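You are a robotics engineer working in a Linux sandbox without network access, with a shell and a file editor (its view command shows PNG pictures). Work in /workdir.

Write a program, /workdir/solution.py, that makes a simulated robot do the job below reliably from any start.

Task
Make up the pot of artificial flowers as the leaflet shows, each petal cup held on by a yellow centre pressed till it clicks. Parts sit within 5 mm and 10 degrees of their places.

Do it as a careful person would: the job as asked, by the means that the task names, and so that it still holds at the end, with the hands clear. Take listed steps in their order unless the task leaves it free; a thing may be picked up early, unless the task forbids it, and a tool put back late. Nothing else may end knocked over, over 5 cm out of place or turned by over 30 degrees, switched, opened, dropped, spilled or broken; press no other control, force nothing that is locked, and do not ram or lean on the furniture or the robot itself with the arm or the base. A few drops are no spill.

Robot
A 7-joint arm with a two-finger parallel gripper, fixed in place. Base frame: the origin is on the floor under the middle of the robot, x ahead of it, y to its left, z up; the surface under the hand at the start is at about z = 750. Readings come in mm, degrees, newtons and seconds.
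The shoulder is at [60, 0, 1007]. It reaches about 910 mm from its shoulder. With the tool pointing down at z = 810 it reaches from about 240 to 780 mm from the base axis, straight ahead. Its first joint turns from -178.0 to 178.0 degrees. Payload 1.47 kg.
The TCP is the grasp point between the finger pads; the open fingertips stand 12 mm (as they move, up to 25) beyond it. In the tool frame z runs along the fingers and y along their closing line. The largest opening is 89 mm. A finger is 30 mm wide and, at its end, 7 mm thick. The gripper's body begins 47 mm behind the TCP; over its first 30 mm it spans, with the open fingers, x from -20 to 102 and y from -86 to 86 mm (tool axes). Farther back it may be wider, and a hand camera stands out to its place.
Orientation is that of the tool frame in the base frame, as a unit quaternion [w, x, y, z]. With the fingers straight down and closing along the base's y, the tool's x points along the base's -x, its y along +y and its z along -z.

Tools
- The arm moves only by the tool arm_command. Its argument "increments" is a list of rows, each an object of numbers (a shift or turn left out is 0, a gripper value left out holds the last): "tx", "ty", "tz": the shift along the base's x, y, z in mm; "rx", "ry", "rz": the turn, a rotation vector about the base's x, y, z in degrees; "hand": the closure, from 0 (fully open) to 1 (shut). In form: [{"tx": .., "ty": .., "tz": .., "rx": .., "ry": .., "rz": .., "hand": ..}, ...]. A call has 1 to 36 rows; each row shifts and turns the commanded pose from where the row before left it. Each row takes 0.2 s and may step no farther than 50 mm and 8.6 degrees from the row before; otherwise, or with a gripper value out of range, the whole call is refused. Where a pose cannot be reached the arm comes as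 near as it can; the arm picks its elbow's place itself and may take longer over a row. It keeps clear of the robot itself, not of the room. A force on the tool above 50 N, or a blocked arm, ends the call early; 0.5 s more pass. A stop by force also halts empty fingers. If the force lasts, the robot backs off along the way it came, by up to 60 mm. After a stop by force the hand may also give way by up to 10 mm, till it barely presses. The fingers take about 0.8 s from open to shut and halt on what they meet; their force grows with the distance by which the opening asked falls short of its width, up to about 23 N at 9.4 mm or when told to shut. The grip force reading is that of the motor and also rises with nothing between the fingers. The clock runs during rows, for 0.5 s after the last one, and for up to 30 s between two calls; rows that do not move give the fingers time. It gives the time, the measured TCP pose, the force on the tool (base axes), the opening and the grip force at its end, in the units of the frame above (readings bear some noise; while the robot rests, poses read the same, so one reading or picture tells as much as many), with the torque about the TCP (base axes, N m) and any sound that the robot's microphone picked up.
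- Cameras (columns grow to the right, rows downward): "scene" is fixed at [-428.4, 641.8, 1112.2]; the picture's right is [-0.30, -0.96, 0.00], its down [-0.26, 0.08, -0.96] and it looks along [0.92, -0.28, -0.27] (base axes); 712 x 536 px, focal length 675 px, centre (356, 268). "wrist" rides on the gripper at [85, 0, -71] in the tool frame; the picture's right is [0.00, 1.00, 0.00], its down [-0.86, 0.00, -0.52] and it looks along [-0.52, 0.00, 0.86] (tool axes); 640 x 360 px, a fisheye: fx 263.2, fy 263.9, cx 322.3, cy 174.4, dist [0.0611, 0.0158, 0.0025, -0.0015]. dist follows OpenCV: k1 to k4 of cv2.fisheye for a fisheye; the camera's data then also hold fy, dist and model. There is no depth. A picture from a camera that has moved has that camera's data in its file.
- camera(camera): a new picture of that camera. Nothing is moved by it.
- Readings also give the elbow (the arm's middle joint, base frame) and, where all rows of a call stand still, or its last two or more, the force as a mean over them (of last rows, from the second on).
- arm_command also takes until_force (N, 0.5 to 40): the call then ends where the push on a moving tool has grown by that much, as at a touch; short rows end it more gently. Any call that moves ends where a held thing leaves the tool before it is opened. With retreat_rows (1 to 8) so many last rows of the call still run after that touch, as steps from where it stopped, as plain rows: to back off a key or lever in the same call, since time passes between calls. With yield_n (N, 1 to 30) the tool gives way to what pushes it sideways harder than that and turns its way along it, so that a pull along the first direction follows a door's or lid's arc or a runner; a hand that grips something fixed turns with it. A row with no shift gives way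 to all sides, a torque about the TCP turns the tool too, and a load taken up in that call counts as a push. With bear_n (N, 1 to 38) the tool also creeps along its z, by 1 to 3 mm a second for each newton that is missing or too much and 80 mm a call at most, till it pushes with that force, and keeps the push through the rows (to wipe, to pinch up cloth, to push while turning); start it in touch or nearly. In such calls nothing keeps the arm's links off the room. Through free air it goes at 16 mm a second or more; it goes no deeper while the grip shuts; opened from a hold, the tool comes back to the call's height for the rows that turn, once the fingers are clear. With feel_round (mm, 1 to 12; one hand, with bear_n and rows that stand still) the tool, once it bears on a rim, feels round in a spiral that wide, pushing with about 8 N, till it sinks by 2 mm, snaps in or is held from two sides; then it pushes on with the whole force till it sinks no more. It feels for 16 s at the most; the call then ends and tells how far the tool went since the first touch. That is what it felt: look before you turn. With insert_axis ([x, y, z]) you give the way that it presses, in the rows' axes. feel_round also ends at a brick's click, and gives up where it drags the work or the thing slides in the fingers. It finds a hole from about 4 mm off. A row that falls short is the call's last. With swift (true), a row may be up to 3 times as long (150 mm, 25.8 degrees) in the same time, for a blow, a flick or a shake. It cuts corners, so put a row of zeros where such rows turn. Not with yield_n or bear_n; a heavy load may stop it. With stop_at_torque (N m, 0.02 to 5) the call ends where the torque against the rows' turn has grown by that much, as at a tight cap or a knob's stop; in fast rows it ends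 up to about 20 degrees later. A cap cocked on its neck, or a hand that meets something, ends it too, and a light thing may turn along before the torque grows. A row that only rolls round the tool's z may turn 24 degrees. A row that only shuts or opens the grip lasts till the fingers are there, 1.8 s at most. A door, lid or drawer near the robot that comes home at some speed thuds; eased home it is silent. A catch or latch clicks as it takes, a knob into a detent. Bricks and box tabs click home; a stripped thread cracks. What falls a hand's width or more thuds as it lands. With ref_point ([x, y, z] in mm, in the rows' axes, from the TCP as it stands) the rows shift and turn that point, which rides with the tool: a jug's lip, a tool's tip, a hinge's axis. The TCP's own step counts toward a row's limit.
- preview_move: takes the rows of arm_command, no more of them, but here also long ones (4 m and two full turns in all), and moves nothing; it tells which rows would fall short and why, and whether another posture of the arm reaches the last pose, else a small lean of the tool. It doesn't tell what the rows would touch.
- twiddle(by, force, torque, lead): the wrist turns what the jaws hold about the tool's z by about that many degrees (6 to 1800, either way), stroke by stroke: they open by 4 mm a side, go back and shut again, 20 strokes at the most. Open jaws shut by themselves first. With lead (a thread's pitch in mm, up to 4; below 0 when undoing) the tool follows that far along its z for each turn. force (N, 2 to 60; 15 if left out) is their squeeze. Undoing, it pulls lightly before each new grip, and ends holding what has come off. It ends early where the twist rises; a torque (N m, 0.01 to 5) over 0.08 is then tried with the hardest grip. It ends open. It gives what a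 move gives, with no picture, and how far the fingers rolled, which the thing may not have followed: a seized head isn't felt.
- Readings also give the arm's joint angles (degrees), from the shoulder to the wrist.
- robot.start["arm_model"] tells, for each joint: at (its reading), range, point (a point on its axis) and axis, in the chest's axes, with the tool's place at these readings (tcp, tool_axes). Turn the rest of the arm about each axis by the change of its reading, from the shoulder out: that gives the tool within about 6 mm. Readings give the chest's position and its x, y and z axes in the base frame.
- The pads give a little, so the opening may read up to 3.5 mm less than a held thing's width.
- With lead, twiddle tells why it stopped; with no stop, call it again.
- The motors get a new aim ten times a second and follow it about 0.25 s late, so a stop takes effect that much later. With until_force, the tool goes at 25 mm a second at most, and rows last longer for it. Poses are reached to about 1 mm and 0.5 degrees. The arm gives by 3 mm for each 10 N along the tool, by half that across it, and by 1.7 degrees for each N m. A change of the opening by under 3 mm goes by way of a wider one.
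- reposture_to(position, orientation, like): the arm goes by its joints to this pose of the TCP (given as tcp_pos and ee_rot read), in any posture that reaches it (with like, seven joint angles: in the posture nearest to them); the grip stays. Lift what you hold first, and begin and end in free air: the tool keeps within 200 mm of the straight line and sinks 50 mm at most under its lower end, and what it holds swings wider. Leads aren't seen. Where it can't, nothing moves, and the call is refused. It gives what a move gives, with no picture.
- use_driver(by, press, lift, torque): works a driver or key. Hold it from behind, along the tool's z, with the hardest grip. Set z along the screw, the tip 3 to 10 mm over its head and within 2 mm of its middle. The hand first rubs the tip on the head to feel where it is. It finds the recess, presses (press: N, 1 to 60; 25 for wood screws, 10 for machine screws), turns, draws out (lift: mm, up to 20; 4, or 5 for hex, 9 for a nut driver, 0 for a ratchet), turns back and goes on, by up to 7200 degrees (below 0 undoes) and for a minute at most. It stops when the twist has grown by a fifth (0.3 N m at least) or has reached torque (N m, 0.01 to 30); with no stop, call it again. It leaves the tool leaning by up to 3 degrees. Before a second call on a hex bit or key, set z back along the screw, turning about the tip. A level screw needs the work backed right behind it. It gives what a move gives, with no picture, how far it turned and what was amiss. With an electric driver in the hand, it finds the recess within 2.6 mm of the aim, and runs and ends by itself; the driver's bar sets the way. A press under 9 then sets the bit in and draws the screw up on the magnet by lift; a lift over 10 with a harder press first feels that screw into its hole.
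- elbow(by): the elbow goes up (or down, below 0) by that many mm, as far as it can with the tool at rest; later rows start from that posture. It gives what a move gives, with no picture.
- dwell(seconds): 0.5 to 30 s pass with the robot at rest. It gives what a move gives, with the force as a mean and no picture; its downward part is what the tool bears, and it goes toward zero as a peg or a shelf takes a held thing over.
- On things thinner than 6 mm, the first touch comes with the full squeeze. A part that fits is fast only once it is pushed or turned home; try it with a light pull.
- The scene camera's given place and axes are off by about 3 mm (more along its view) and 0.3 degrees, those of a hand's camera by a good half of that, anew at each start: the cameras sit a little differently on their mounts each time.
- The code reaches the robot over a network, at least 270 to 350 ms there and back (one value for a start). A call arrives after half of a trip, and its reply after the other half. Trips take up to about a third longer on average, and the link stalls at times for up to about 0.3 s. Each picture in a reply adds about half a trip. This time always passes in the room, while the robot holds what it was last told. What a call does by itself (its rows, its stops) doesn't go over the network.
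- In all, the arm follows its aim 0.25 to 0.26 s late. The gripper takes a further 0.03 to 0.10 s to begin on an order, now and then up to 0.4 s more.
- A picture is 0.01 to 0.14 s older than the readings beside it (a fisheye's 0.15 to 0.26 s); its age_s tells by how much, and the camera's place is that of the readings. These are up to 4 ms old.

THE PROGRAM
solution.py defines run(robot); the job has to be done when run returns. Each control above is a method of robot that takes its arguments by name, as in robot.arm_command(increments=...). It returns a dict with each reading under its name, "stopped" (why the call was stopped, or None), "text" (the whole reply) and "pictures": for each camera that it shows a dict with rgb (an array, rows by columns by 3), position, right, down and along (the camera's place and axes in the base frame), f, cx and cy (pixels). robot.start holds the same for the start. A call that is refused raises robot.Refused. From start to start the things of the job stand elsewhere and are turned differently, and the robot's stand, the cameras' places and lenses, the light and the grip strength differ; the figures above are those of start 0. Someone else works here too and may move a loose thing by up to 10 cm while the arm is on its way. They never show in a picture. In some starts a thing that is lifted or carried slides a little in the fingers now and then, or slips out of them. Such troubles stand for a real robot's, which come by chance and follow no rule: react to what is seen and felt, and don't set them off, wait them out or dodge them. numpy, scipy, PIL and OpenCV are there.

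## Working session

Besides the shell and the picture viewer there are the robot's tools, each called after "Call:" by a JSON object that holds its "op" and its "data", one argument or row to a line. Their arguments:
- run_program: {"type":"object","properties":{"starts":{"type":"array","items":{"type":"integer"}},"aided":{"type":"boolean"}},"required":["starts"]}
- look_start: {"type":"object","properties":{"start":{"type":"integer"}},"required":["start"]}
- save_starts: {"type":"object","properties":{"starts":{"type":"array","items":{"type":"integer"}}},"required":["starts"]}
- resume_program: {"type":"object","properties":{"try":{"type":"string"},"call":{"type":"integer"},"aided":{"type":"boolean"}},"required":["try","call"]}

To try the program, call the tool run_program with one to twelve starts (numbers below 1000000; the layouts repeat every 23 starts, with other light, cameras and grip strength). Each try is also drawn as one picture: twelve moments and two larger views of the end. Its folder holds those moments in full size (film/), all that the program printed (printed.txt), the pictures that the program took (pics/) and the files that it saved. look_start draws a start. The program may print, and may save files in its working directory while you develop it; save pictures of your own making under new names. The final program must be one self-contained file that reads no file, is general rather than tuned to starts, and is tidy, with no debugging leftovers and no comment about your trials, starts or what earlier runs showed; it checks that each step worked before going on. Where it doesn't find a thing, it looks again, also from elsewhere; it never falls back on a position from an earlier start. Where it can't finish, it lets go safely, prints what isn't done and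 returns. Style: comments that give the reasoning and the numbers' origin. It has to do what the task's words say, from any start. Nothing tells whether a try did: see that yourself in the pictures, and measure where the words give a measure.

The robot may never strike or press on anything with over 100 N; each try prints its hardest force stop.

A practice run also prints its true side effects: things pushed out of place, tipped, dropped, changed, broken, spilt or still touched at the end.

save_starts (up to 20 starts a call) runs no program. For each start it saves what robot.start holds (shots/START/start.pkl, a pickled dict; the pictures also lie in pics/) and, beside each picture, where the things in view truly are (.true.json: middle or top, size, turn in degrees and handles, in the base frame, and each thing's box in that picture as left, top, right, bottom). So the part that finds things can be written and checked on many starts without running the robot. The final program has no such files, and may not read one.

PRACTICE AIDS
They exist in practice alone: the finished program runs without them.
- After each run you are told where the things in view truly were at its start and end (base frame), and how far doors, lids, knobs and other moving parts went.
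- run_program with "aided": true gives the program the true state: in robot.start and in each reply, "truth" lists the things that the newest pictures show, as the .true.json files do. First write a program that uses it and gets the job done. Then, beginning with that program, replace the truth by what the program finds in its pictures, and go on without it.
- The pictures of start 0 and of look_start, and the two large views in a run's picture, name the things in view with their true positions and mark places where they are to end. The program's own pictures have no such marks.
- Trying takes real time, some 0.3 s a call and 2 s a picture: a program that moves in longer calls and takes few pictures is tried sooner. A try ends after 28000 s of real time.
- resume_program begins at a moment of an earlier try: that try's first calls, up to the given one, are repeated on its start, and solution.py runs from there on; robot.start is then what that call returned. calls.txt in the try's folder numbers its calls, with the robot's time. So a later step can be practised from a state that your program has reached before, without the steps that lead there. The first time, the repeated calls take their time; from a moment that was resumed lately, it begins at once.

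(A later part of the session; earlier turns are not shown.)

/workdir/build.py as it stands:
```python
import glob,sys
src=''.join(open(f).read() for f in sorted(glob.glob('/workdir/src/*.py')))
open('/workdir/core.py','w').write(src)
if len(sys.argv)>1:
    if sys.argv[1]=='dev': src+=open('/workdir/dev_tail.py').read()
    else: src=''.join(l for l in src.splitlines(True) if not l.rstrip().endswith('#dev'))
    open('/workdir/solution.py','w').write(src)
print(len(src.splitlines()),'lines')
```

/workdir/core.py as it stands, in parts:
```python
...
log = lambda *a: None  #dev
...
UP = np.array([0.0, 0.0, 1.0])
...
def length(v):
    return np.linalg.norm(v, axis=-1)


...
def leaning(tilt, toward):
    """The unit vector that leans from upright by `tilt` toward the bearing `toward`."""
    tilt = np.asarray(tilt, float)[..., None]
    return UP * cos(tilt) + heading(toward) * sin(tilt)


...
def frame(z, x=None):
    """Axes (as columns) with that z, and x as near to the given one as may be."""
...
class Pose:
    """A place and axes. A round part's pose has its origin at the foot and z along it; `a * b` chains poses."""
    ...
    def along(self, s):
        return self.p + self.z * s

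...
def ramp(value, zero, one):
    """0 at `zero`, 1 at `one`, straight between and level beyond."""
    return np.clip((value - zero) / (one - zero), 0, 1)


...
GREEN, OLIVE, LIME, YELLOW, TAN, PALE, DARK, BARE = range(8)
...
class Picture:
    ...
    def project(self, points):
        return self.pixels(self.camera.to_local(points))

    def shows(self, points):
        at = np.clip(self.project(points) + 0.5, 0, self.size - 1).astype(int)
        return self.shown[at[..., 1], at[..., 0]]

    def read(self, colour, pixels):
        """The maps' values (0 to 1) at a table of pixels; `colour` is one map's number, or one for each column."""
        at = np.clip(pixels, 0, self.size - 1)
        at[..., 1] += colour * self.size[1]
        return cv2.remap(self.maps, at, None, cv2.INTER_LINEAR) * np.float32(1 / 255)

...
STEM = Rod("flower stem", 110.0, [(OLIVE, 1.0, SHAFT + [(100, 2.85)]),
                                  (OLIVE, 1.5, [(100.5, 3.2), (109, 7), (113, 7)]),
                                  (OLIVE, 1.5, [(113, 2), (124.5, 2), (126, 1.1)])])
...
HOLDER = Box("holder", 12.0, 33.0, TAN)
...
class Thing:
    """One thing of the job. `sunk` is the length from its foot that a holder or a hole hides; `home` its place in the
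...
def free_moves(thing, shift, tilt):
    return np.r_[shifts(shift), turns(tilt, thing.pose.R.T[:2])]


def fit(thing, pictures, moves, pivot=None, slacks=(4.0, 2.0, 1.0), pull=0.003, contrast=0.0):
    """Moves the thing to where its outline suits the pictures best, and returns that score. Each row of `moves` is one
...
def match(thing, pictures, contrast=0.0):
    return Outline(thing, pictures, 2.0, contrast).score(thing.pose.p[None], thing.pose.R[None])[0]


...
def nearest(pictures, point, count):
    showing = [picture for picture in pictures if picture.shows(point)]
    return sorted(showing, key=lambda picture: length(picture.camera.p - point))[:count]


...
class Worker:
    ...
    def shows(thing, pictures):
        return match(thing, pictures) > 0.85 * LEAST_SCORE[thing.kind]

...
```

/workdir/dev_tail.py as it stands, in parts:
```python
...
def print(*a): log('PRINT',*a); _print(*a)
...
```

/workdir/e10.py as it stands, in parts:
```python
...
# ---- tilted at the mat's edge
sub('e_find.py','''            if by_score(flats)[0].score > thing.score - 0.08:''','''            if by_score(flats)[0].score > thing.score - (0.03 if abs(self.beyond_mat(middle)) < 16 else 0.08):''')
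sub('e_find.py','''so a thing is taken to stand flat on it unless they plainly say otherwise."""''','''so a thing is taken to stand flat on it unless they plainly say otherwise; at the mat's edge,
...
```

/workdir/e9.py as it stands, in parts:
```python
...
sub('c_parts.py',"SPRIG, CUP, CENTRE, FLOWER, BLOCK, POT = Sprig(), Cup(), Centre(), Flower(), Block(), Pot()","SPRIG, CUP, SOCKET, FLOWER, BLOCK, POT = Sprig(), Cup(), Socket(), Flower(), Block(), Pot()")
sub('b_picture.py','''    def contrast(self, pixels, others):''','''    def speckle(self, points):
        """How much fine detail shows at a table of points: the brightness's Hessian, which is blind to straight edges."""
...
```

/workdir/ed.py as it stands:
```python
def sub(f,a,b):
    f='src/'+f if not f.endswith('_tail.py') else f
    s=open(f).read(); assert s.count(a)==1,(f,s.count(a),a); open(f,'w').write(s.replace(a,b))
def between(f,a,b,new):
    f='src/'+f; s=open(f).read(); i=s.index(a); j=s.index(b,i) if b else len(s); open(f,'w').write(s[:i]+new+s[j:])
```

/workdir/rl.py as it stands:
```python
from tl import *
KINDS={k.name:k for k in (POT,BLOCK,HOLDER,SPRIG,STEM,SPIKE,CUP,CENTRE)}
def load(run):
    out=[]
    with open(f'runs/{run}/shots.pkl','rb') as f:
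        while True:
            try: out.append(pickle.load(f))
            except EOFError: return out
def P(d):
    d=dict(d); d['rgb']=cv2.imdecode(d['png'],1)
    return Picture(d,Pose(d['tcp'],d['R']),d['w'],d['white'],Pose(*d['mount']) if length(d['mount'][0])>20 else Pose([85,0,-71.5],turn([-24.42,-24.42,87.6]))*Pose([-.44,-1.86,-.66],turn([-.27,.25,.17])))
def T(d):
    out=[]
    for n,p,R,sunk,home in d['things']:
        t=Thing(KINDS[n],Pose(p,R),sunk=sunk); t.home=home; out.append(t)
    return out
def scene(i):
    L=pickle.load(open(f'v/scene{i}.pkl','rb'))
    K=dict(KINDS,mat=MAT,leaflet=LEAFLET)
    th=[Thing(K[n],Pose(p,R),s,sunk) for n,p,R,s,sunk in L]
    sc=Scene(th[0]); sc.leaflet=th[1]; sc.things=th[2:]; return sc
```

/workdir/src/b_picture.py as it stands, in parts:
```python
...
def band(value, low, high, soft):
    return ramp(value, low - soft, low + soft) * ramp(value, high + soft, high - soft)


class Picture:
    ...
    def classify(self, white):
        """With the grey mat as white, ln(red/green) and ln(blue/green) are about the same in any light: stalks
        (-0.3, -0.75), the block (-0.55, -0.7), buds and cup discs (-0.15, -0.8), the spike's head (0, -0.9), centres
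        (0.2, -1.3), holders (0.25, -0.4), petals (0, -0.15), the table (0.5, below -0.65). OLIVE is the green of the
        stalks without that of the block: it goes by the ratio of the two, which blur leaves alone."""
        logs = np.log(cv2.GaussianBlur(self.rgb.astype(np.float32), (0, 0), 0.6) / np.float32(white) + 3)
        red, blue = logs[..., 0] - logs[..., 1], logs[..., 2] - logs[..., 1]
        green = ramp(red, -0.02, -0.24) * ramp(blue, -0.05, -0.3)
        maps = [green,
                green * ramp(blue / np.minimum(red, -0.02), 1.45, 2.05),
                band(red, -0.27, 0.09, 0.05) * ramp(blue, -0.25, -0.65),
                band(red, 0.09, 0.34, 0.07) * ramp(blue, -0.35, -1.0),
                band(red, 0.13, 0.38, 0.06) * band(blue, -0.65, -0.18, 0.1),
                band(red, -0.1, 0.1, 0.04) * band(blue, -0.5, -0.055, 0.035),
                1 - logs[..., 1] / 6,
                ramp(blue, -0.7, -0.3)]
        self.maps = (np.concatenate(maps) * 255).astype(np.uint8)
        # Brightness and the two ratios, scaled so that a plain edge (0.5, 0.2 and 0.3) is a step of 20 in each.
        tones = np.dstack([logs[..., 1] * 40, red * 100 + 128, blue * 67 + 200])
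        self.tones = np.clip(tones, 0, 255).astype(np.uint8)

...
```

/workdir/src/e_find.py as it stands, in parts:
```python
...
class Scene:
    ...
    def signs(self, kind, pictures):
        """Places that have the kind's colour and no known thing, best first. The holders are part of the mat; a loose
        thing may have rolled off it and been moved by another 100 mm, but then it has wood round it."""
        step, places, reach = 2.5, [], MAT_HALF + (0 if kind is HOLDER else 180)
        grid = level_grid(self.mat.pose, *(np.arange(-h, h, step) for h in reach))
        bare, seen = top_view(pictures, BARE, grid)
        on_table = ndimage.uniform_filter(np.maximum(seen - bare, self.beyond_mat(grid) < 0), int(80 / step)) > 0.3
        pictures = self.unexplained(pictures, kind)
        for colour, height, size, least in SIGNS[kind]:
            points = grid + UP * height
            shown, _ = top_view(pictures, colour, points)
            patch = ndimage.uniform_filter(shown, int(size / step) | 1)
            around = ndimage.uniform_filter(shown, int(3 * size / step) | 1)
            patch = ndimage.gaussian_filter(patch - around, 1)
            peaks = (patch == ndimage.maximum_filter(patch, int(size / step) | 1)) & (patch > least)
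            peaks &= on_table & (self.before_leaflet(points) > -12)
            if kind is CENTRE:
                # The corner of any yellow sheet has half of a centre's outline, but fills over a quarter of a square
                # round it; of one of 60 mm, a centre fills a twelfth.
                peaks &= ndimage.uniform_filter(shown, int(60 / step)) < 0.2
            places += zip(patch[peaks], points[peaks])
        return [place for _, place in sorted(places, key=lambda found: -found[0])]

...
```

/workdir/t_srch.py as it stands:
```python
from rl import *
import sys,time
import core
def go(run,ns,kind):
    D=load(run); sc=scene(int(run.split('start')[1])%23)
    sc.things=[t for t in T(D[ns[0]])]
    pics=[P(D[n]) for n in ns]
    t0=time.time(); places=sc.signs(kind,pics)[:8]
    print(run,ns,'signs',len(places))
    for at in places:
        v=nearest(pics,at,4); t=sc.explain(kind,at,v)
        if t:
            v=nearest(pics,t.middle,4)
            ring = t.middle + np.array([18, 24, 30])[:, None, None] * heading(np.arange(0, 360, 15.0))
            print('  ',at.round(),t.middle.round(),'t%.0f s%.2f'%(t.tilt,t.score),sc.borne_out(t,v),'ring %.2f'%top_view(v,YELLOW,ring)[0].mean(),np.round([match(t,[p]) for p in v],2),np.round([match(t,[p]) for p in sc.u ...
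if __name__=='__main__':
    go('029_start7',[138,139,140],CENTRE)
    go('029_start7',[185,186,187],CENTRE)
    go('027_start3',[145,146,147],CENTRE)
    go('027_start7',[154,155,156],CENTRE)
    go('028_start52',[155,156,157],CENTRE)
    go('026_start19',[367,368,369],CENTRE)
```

View /workdir/v/a.png

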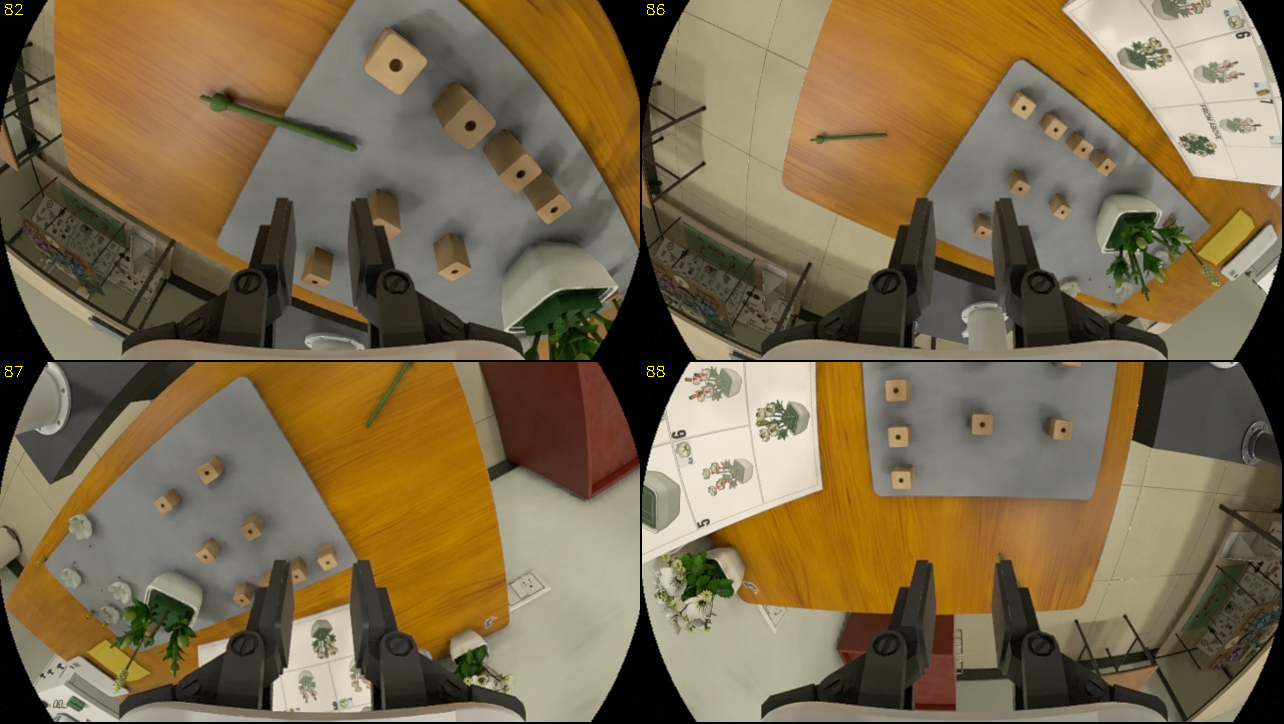

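```bash
cd /workdir && python - <<'E'
from rl import *
D=load('029_start1'); sc=scene(1); sc.things=T(D[86])
st=Thing(STEM,Pose(np.array([376,455,755.])-leaning(88,120)*63,frame(leaning(88,120))))
views=[P(D[n]) for n in range(86,100)]
v=nearest(views,st.middle,4)
fit(st,v,free_moves(st,4,4),contrast=1.0); print(st.pose.along(63),st.tilt,st.score)
for n,p in zip(range(86,100),views):
    if not p.shows(st.pose.along(63)): continue
    logs=np.log(cv2.GaussianBlur(p.rgb.astype(np.float32),(0,0),.6)/np.float32(D[n]['white'])+3)
    out=[]
    for pts in (st.pose.along(np.arange(20,90,5.)[:,None]),st.pose.along(np.arange(106,112,1.)[:,None]),st.pose.along(np.arange(20,90,5.)[:,None])+np.cross(st.pose.z,UP)*12):
        at=p.project(pts)[None]
        l=cv2.remap(logs,at,None,cv2.INTER_LINEAR)[0].mean(0)
        out.append('r%.2f b%.2f g%.2f G%.2f L%.2f'%(l[0]-l[1],l[2]-l[1],l[1],p.read(GREEN,at).mean(),p.read(LIME,at).mean()))
    print(n,'%.0f'%length(p.camera.p-st.middle),'%.2f %.2f'%(match(st,[p]),match(st,[p],.5)),' | '.join(out))
E
```

```text
[376.70675453 455.82877295 755.96622193] 89.28233752328762 0.7542627286281645
86 438 0.36 0.54 r-0.10 b-0.76 g4.22 G0.35 L1.00 | r-0.29 b-0.83 g4.25 G1.00 L0.32 | r0.39 b-0.39 g4.59 G0.00 L0.00
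87 377 0.35 0.55 r-0.10 b-1.03 g4.19 G0.40 L0.98 | r0.00 b0.00 g0.00 G0.20 L0.75 | r0.57 b-1.87 g4.26 G0.00 L0.00
89 552 0.11 0.39 r0.08 b-0.82 g4.20 G0.00 L0.59 | r-0.18 b-0.85 g4.10 G0.72 L1.00 | r0.47 b-0.70 g4.49 G0.00 L0.00
90 469 0.08 0.43 r0.05 b-1.04 g4.13 G0.00 L0.73 | r-0.24 b-0.82 g4.07 G0.96 L0.72 | r0.59 b-2.45 g4.22 G0.00 L0.00
91 349 0.54 0.65 r-0.14 b-0.77 g2.94 G0.61 L0.77 | r0.00 b0.00 g0.00 G0.00 L0.00 | r0.33 b-1.17 g2.43 G0.10 L0.13
92 407 0.34 0.58 r-0.08 b-0.99 g4.31 G0.32 L0.93 | r-0.27 b-0.80 g4.30 G1.00 L0.45 | r0.59 b-2.69 g4.33 G0.00 L0.00
93 538 0.21 0.51 r0.03 b-0.94 g4.31 G0.02 L0.85 | r-0.24 b-0.71 g4.25 G0.97 L0.80 | r0.58 b-2.71 g4.36 G0.00 L0.00
97 718 0.15 0.45 r0.07 b-0.93 g4.20 G0.00 L0.70 | r-0.18 b-0.75 g4.07 G0.70 L1.00 | r0.55 b-1.54 g4.29 G0.00 L0.00
98 560 0.28 0.51 r-0.02 b-0.81 g4.20 G0.06 L0.98 | r-0.24 b-0.71 g4.19 G0.97 L0.77 | r0.54 b-1.19 g4.29 G0.00 L0.00
99 434 0.39 0.55 r-0.10 b-0.78 g4.14 G0.37 L1.00 | r-0.29 b-0.88 g4.10 G1.00 L0.30 | r0.42 b-0.45 g4.48 G0.00 L0.00
```

```bash
cd /workdir && python - <<'E'
from ed import *
between('b_picture.py','        green = ramp(red, -0.02, -0.24)','                band(red, 0.09, 0.34','''        lime = band(red, -0.27, 0.09, 0.05) * ramp(blue, -0.25, -0.65)
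        # Within 3 pixels of the bright wood, blur washes a thin stalk's green out to that of a bud.
        by_wood = cv2.dilate(ramp(red, 0.3, 0.42), np.ones((7, 7), np.uint8))
        green = np.maximum(ramp(red, -0.02, -0.24) * ramp(blue, -0.05, -0.3), lime * by_wood)
        maps = [green,
                green * ramp(blue / np.minimum(red, -0.02), 1.45, 2.05),
                lime,
''')
sub('e_find.py','MAT_HALF + (0 if kind is HOLDER else 180)','MAT_HALF + (0 if kind is HOLDER else 210)')
E
python build.py; cat t_find.py; python - <<'E'
from t_srch import *
go('029_start1',[86,87,88],STEM)
go('029_start1',list(range(86,100)),STEM)
E
```

```text
2236 lines
from tl import *
import sys
WANT=[(POT,1),(BLOCK,1),(HOLDER,9),(SPRIG,4),(CUP,4),(CENTRE,4)]
def survey(i):
    S=shots(i); mat=find_mat([pic(S[0])]); m0=mat.score; w=mat_colour([pic(S[0])],mat)
    ps=[pic(s,w) for s in S]; fit(mat,ps,level_moves(3,.7)); sc=Scene(mat); sc.find_leaflet(ps)
    for k,n in WANT: sc.find(k,ps,n)
    sc.find_standing(ps); sc.m0=m0
    return sc,ps
NAMES={POT:'square pot',BLOCK:'stem block',SPRIG:'leaf sprig',CUP:'petal cup',CENTRE:'flower centre',STEM:'flower stem',SPIKE:'bud spike'}
if __name__=='__main__':
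  for i in map(int,sys.argv[1:]):
    t0=time.process_time(); sc,ps=survey(i); T=truth(i)
    lf=sc.mat.pose.inverse()*sc.leaflet.pose
    s='%d %.0fs mat %.2f/%.2f lf %.2f (%d,%d,%d) H%d:%.2f'%(i,time.process_time()-t0,sc.m0,sc.mat.score,sc.leaflet.score,*lf.p[:2],lf.yaw,len(sc.all(HOLDER)),min(h.score for h in sc.all(HOLDER)))
    for k,n in NAMES.items():
        s+=' |'+k.name.split()[-1][:3]
        for th in sc.all(k):
            c=th.pose.along(k.height/2); t=min([t for t in T if t['name']==n],key=lambda t:length(c-t['centre'])); d=length(c-t['centre'])
            s+=' %d'%(th.score*100)
            if k is CENTRE: s+='L' if th.tilt>45 else ''
            if k is not CENTRE or d<20:
                if d>3: s+='(d%d)'%d
                if abs(th.tilt-t['tilt'])>6: s+='(t%d/%d)'%(th.tilt,t['tilt'])
    print(s,flush=True)
    pickle.dump([(t.kind.name,t.pose.p,t.pose.R,t.score,t.sunk) for t in [sc.mat,sc.leaflet]+sc.things],open(f'v/scene{i}.pkl','wb'))
029_start1 [86, 87, 88] signs 1
   [355. 494. 761.] [357. 493. 764.] t142 s0.89 False ring 0.03 [0.89] [0.89]
029_start1 [86, 87, 88, 89, 90, 91, 92, 93, 94, 95, 96, 97, 98, 99] signs 1
   [352. 494. 761.] [354. 494. 757.] t88 s0.68 True ring 0.03 [0.87 0.64 0.45 0.75] [0.87 0.64 0.45 0.75]
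```

```bash
cd /workdir && (python t_find.py 0 1 2 3 4 5 6 7 8 9 10 11 > v/f1.txt 2>&1 &); python t_find.py 12 13 14 15 16 17 18 19 20 21 22 > v/f2.txt 2>&1; sleep 15; cat v/f1.txt v/f2.txt | cut -c1-230; cp v/old/scene*.pkl v/
```

```text
0 11s mat 0.84/0.85 lf 0.91 (234,60,0) H9:0.58 |pot 97(d3) |blo 91(d3) |spr 90(d3) 89(d5) 87(d3) 87(d4) |cup 74(d3) 73(d3) 72 71(d3) |cen 96(d3) 94 94 92 |ste 66(d3) 60 68 61(d3) |spi 71
1 12s mat 0.93/0.87 lf 0.88 (228,96,-4) H9:0.67 |pot 98 |blo 96 |spr 93(d4) 88(d3) 87(d4) 83 |cup 73 71 69 66 |cen 98 98 97 88 |ste 67 67 84(d3) 58 |spi 72
2 12s mat 0.95/0.78 lf 0.93 (239,-70,1) H9:0.70 |pot 93(d3) |blo 95 |spr 90(d4) 85(d4) 85(d3) 83(d4) |cup 74 58 |cen 97 97 92(d3) 89 |ste 54 59(d3) 62(d4) 67(d3) |spi 63
3 13s mat 0.86/0.84 lf 0.90 (225,22,-4) H9:0.74 |pot 98 |blo 93 |spr 93 92 91 84 |cup 74 70 67 65 |cen 98 98 98 96 |ste 67 70 80 80 |spi 76
4 12s mat 0.82/0.83 lf 0.94 (236,-8,3) H9:0.61 |pot 97 |blo 95 |spr 92 88 82 64(d9) |cup 71 69(d3) 62(d3) 55(d3) |cen 98 97 97 95 |ste 65 64 69 59 |spi 72
5 12s mat 0.81/0.73 lf 0.82 (228,-54,-1) H9:0.59 |pot 98 |blo 97(d3) |spr 95(d4) 90(d3) 86(d3) 84 |cup 76(d4) 75 74(d4)(t11/0) 70 |cen 98 97(d3) 94 94 |ste 68(d3) 68(d3) 76(d3) 65(d3) |spi 71
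6 11s mat 0.85/0.81 lf 0.92 (235,-7,-4) H9:0.60 |pot 97 |blo 91 |spr 92 91 83(d3) 80(d3) |cup 73 71 69 49 |cen 97L 97 95 95 |ste 66 60 72 64 |spi 62
7 12s mat 0.89/0.88 lf 0.84 (250,41,-2) H9:0.76 |pot 98 |blo 93 |spr 90 87 86 83 |cup 72 71 69 68 |cen 98 97 97 95 |ste 69 71 79 81 |spi 73
8 12s mat 0.92/0.92 lf 0.90 (202,-53,0) H9:0.56 |pot 99 |blo 96 |spr 92 92 91 90 |cup 73 70 57 54(d3) |cen 98 97 96 93L |ste 77 64 61 67 |spi 75
9 12s mat 0.79/0.82 lf 0.93 (231,-76,6) H9:0.62 |pot 99 |blo 93 |spr 76 68 68(d21)(t100/76) 56(d5) |cup 71 62 57 54(d4) |cen 96 95 92 90 |ste 72 70 59 59(d3) |spi 62
10 12s mat 0.81/0.78 lf 0.92 (244,69,0) H9:0.59 |pot 94 |blo 93 |spr 86(d5) 86 81 81 |cup 71 71 64 56(d4)(t18/27) |cen 97 95 95 93 |ste 68 54 66 53 |spi 63
11 13s mat 0.89/0.85 lf 0.94 (217,-8,-1) H9:0.55 |pot 96 |blo 97 |spr 93 89 87 82 |cup 70(d3) 67(d4)(t8/18) 65(d3) 50(d4) |cen 98 98 97 93 |ste 71 76(d3) 63 58 |spi 60
12 12s mat 0.87/0.80 lf 0.85 (207,19,-6) H9:0.58 |pot 99 |blo 97 |spr 93 93 91 85 |cup 76 75(d3)(t10/0) 71 58(d3) |cen 97 95 94 93 |ste 81 75 67 71(d3) |spi 69
13 12s mat 0.87/0.83 lf 0.93 (243,-29,4) H9:0.57 |pot 98 |blo 97 |spr 92 92 88(d3) 74 |cup 77 76 73 69 |cen 98 98 95 94 |ste 77 65 79 67 |spi 72
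14 11s mat 0.90/0.70 lf 0.86 (225,-69,8) H9:0.67 |pot 96(d4) |blo 93 |spr 92(d3) 90(d4) 89(d4) 87(d4) |cup 71(d3) 66(d5)(t11/0) 66(d3) 57(d5)(t8/17) |cen 98 97 97 71(d3) |ste 72 73(d3) 78 77(d4) |spi 69
15 12s mat 0.83/0.77 lf 0.92 (240,31,-11) H9:0.71 |pot 96 |blo 95 |spr 85 78 78 76 |cup 73 71 63 58(t6/0) |cen 98 97 96 96 |ste 72 76 76 75 |spi 69
16 11s mat 0.95/0.89 lf 0.89 (236,46,-4) H9:0.54 |pot 99 |blo 97 |spr 93 92 92 91 |cup 75 74 67(d3)(t1/9) 55 |cen 99 99 96 94 |ste 71 85 80 69 |spi 73
17 12s mat 0.87/0.84 lf 0.94 (226,21,-8) H9:0.61 |pot 99 |blo 96 |spr 97 89 89(d3) 86 |cup 73 73 56 53(d3) |cen 99 98 97 91L |ste 69 80 85 72(d3) |spi 67
18 11s mat 0.92/0.88 lf 0.89 (214,-46,1) H9:0.55 |pot 99 |blo 97 |spr 94 93 92 77 |cup 75 75 74 74 |cen 98 97L(d3) 96 93 |ste 77 68 83 68 |spi 75
19 12s mat 0.87/0.81 lf 0.92 (254,-35,8) H9:0.59 |pot 98 |blo 95 |spr 95 92 91 83 |cup 74 71 70 59 |cen 98 97 92 92 |ste 75 60 73 61 |spi 72
20 12s mat 0.78/0.63 lf 0.89 (211,31,1) H9:0.48 |pot 96(d3) |blo 95(d3) |spr 91(d6) 90(d3) 86(d3) 81(d5) |cup 64 57 41(t158/0) |cen 97(d3) 96 96 94 |ste 61 49 54 56 |spi 68
21 13s mat 0.83/0.79 lf 0.79 (245,53,0) H9:0.62 |pot 96 |blo 97 |spr 88(d3) 84 73 71(d3) |cup 74 73 63 54 |cen 91 90 89 89 |ste 64 65 84(d3) 72 |spi 64
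22 12s mat 0.95/0.81 lf 0.85 (208,-51,-2) H9:0.75 |pot 94(d3) |blo 93 |spr 93(d3) 86(d3) 86(d3) 82(d3) |cup 69(d4)(t7/0) 68 63(d3) 58 |cen 95 94 88 81L |ste 52 58 53 65 |spi 65
```

```bash
cd /workdir && cp core.py v/core_new.py && cat src_029/*.py > core.py && python t_find.py 2 9 20 4 | cut -c1-230; cp v/core_new.py core.py; cp v/old/scene*.pkl v/; grep -h "stock" runs/028_start48/log.txt runs/028_start66/log.txt runs/029_start2/log.txt | grep -o "<cup[^>]*>\|stock" | tr '\n' ' '
```

```text
2 12s mat 0.95/0.78 lf 0.85 (239,-65,1) H9:0.73 |pot 94(d3) |blo 95 |spr 91(d4) 85(d4) 83(d4) 81(d4) |cup 74 58 |cen 98 97 92(d3) 89 |ste 52 53(d3) 62(d4) 54(d4) |spi 62
9 12s mat 0.79/0.82 lf 0.93 (232,-76,6) H9:0.61 |pot 99 |blo 93 |spr 76 68 67(d21)(t100/76) |cup 71 66 57 54(d3)(t11/19) |cen 96 95 92 90 |ste 62 71 45 34(d3) |spi 62
20 12s mat 0.79/0.63 lf 0.87 (211,28,1) H9:0.49 |pot 98(d3) |blo 95(d3) |spr 92(d5) 86 80(d5) 71(d4) |cup 64 57 41(t159/0) |cen 97(d3) 96 96 95 |ste 59 43 54 44 |spi 68
4 12s mat 0.82/0.83 lf 0.94 (236,-8,4) H9:0.61 |pot 97 |blo 94 |spr 92 81 73 66 |cup 71 69(d3) 62(d3) 55(d3) |cen 98 97 97 95 |ste 59 50 66 40 |spi 72
stock <cup [334.5 -180.4 770.0] t0.0 b179 s0.70> <cup [436.3 -127.1 770.0] t0.0 b117 s0.61> <cup [437.1 -212.8 770.0] t0.0 b164 s0.60> <cup [291.0 -84.0 768.7] t34.9 b179 s0.55> stock stock <cup [284.6 250.5 770.0] t0.0 b-162 s0.75> <cup [355.5 353.7 770.0] t0.0 b146 s0.69> <cup [360.2 206.0 770.0] t0.0 b-156 s0.62> <cup [420.9 267.1 770.0] t0.0 b5 s0.57> stock stock stock <cup [331.9 -177.4 766.4] t1.4 b5 s0.73> <cup [433.7 -209.9 770.0] t0.0 b-86 s0.58> <cup [432.3 -126.0 770.0] t0.0 b125 s0.57> <cup [713.2 25.5 770.9] t51.2 b6 s0.55> stock stock stock stock stock stock stock stock stock stock stock stock stock stock stock 
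```

```bash
cd /workdir && python build.py dev && (python t_plan.py 7 > v/p1.txt 2>&1 &) ; python t_plan.py 9 | cut -c1-330; cat v/p1.txt | cut -c1-330; rm -rf src_030; cp -r src src_030
```

```text
2307 lines
9 cpu 94 robot 1007 |blo 0.1 |spr 0.7 |spr 1.6 |spr inf SHIFT1.5/16 (26, 77, -10) ->t78 1.1 |spr inf SHIFTinf/16 nudge(np.float64(5.552493755177927), array([-33.58978165,  15.87537397,  57.61888639]), array([ 0.73758674, -0.6752524 , -0.        ]), np.float64(20.00000000031483), np.float64(4.983614043798612)) NUDGED inf SHIFT3.3
7 cpu 48 robot 1079 |blo 0.1 |spr 1.2 |spr inf SHIFT1.2/16 (36, -77, 11) ->t78 1.2 |spr inf SHIFT2.2/16 (26, -77, 10) ->t78 1.2 |spr inf SHIFT5.1/16 (26, 60, -10) ->t78 1.2 |ste 0.6 |ste 0.6 |ste 0.6 |ste 1.0 |cup 0.7 R14/5 |cup 0.7 |cup 2.6 |cup inf SHIFT1.3/23 (17, 15, 0) ->t0 0.9 |cen 1.9 |cen 2.0 |cen 1.9 |cen 2.3 |spi 0.1
```

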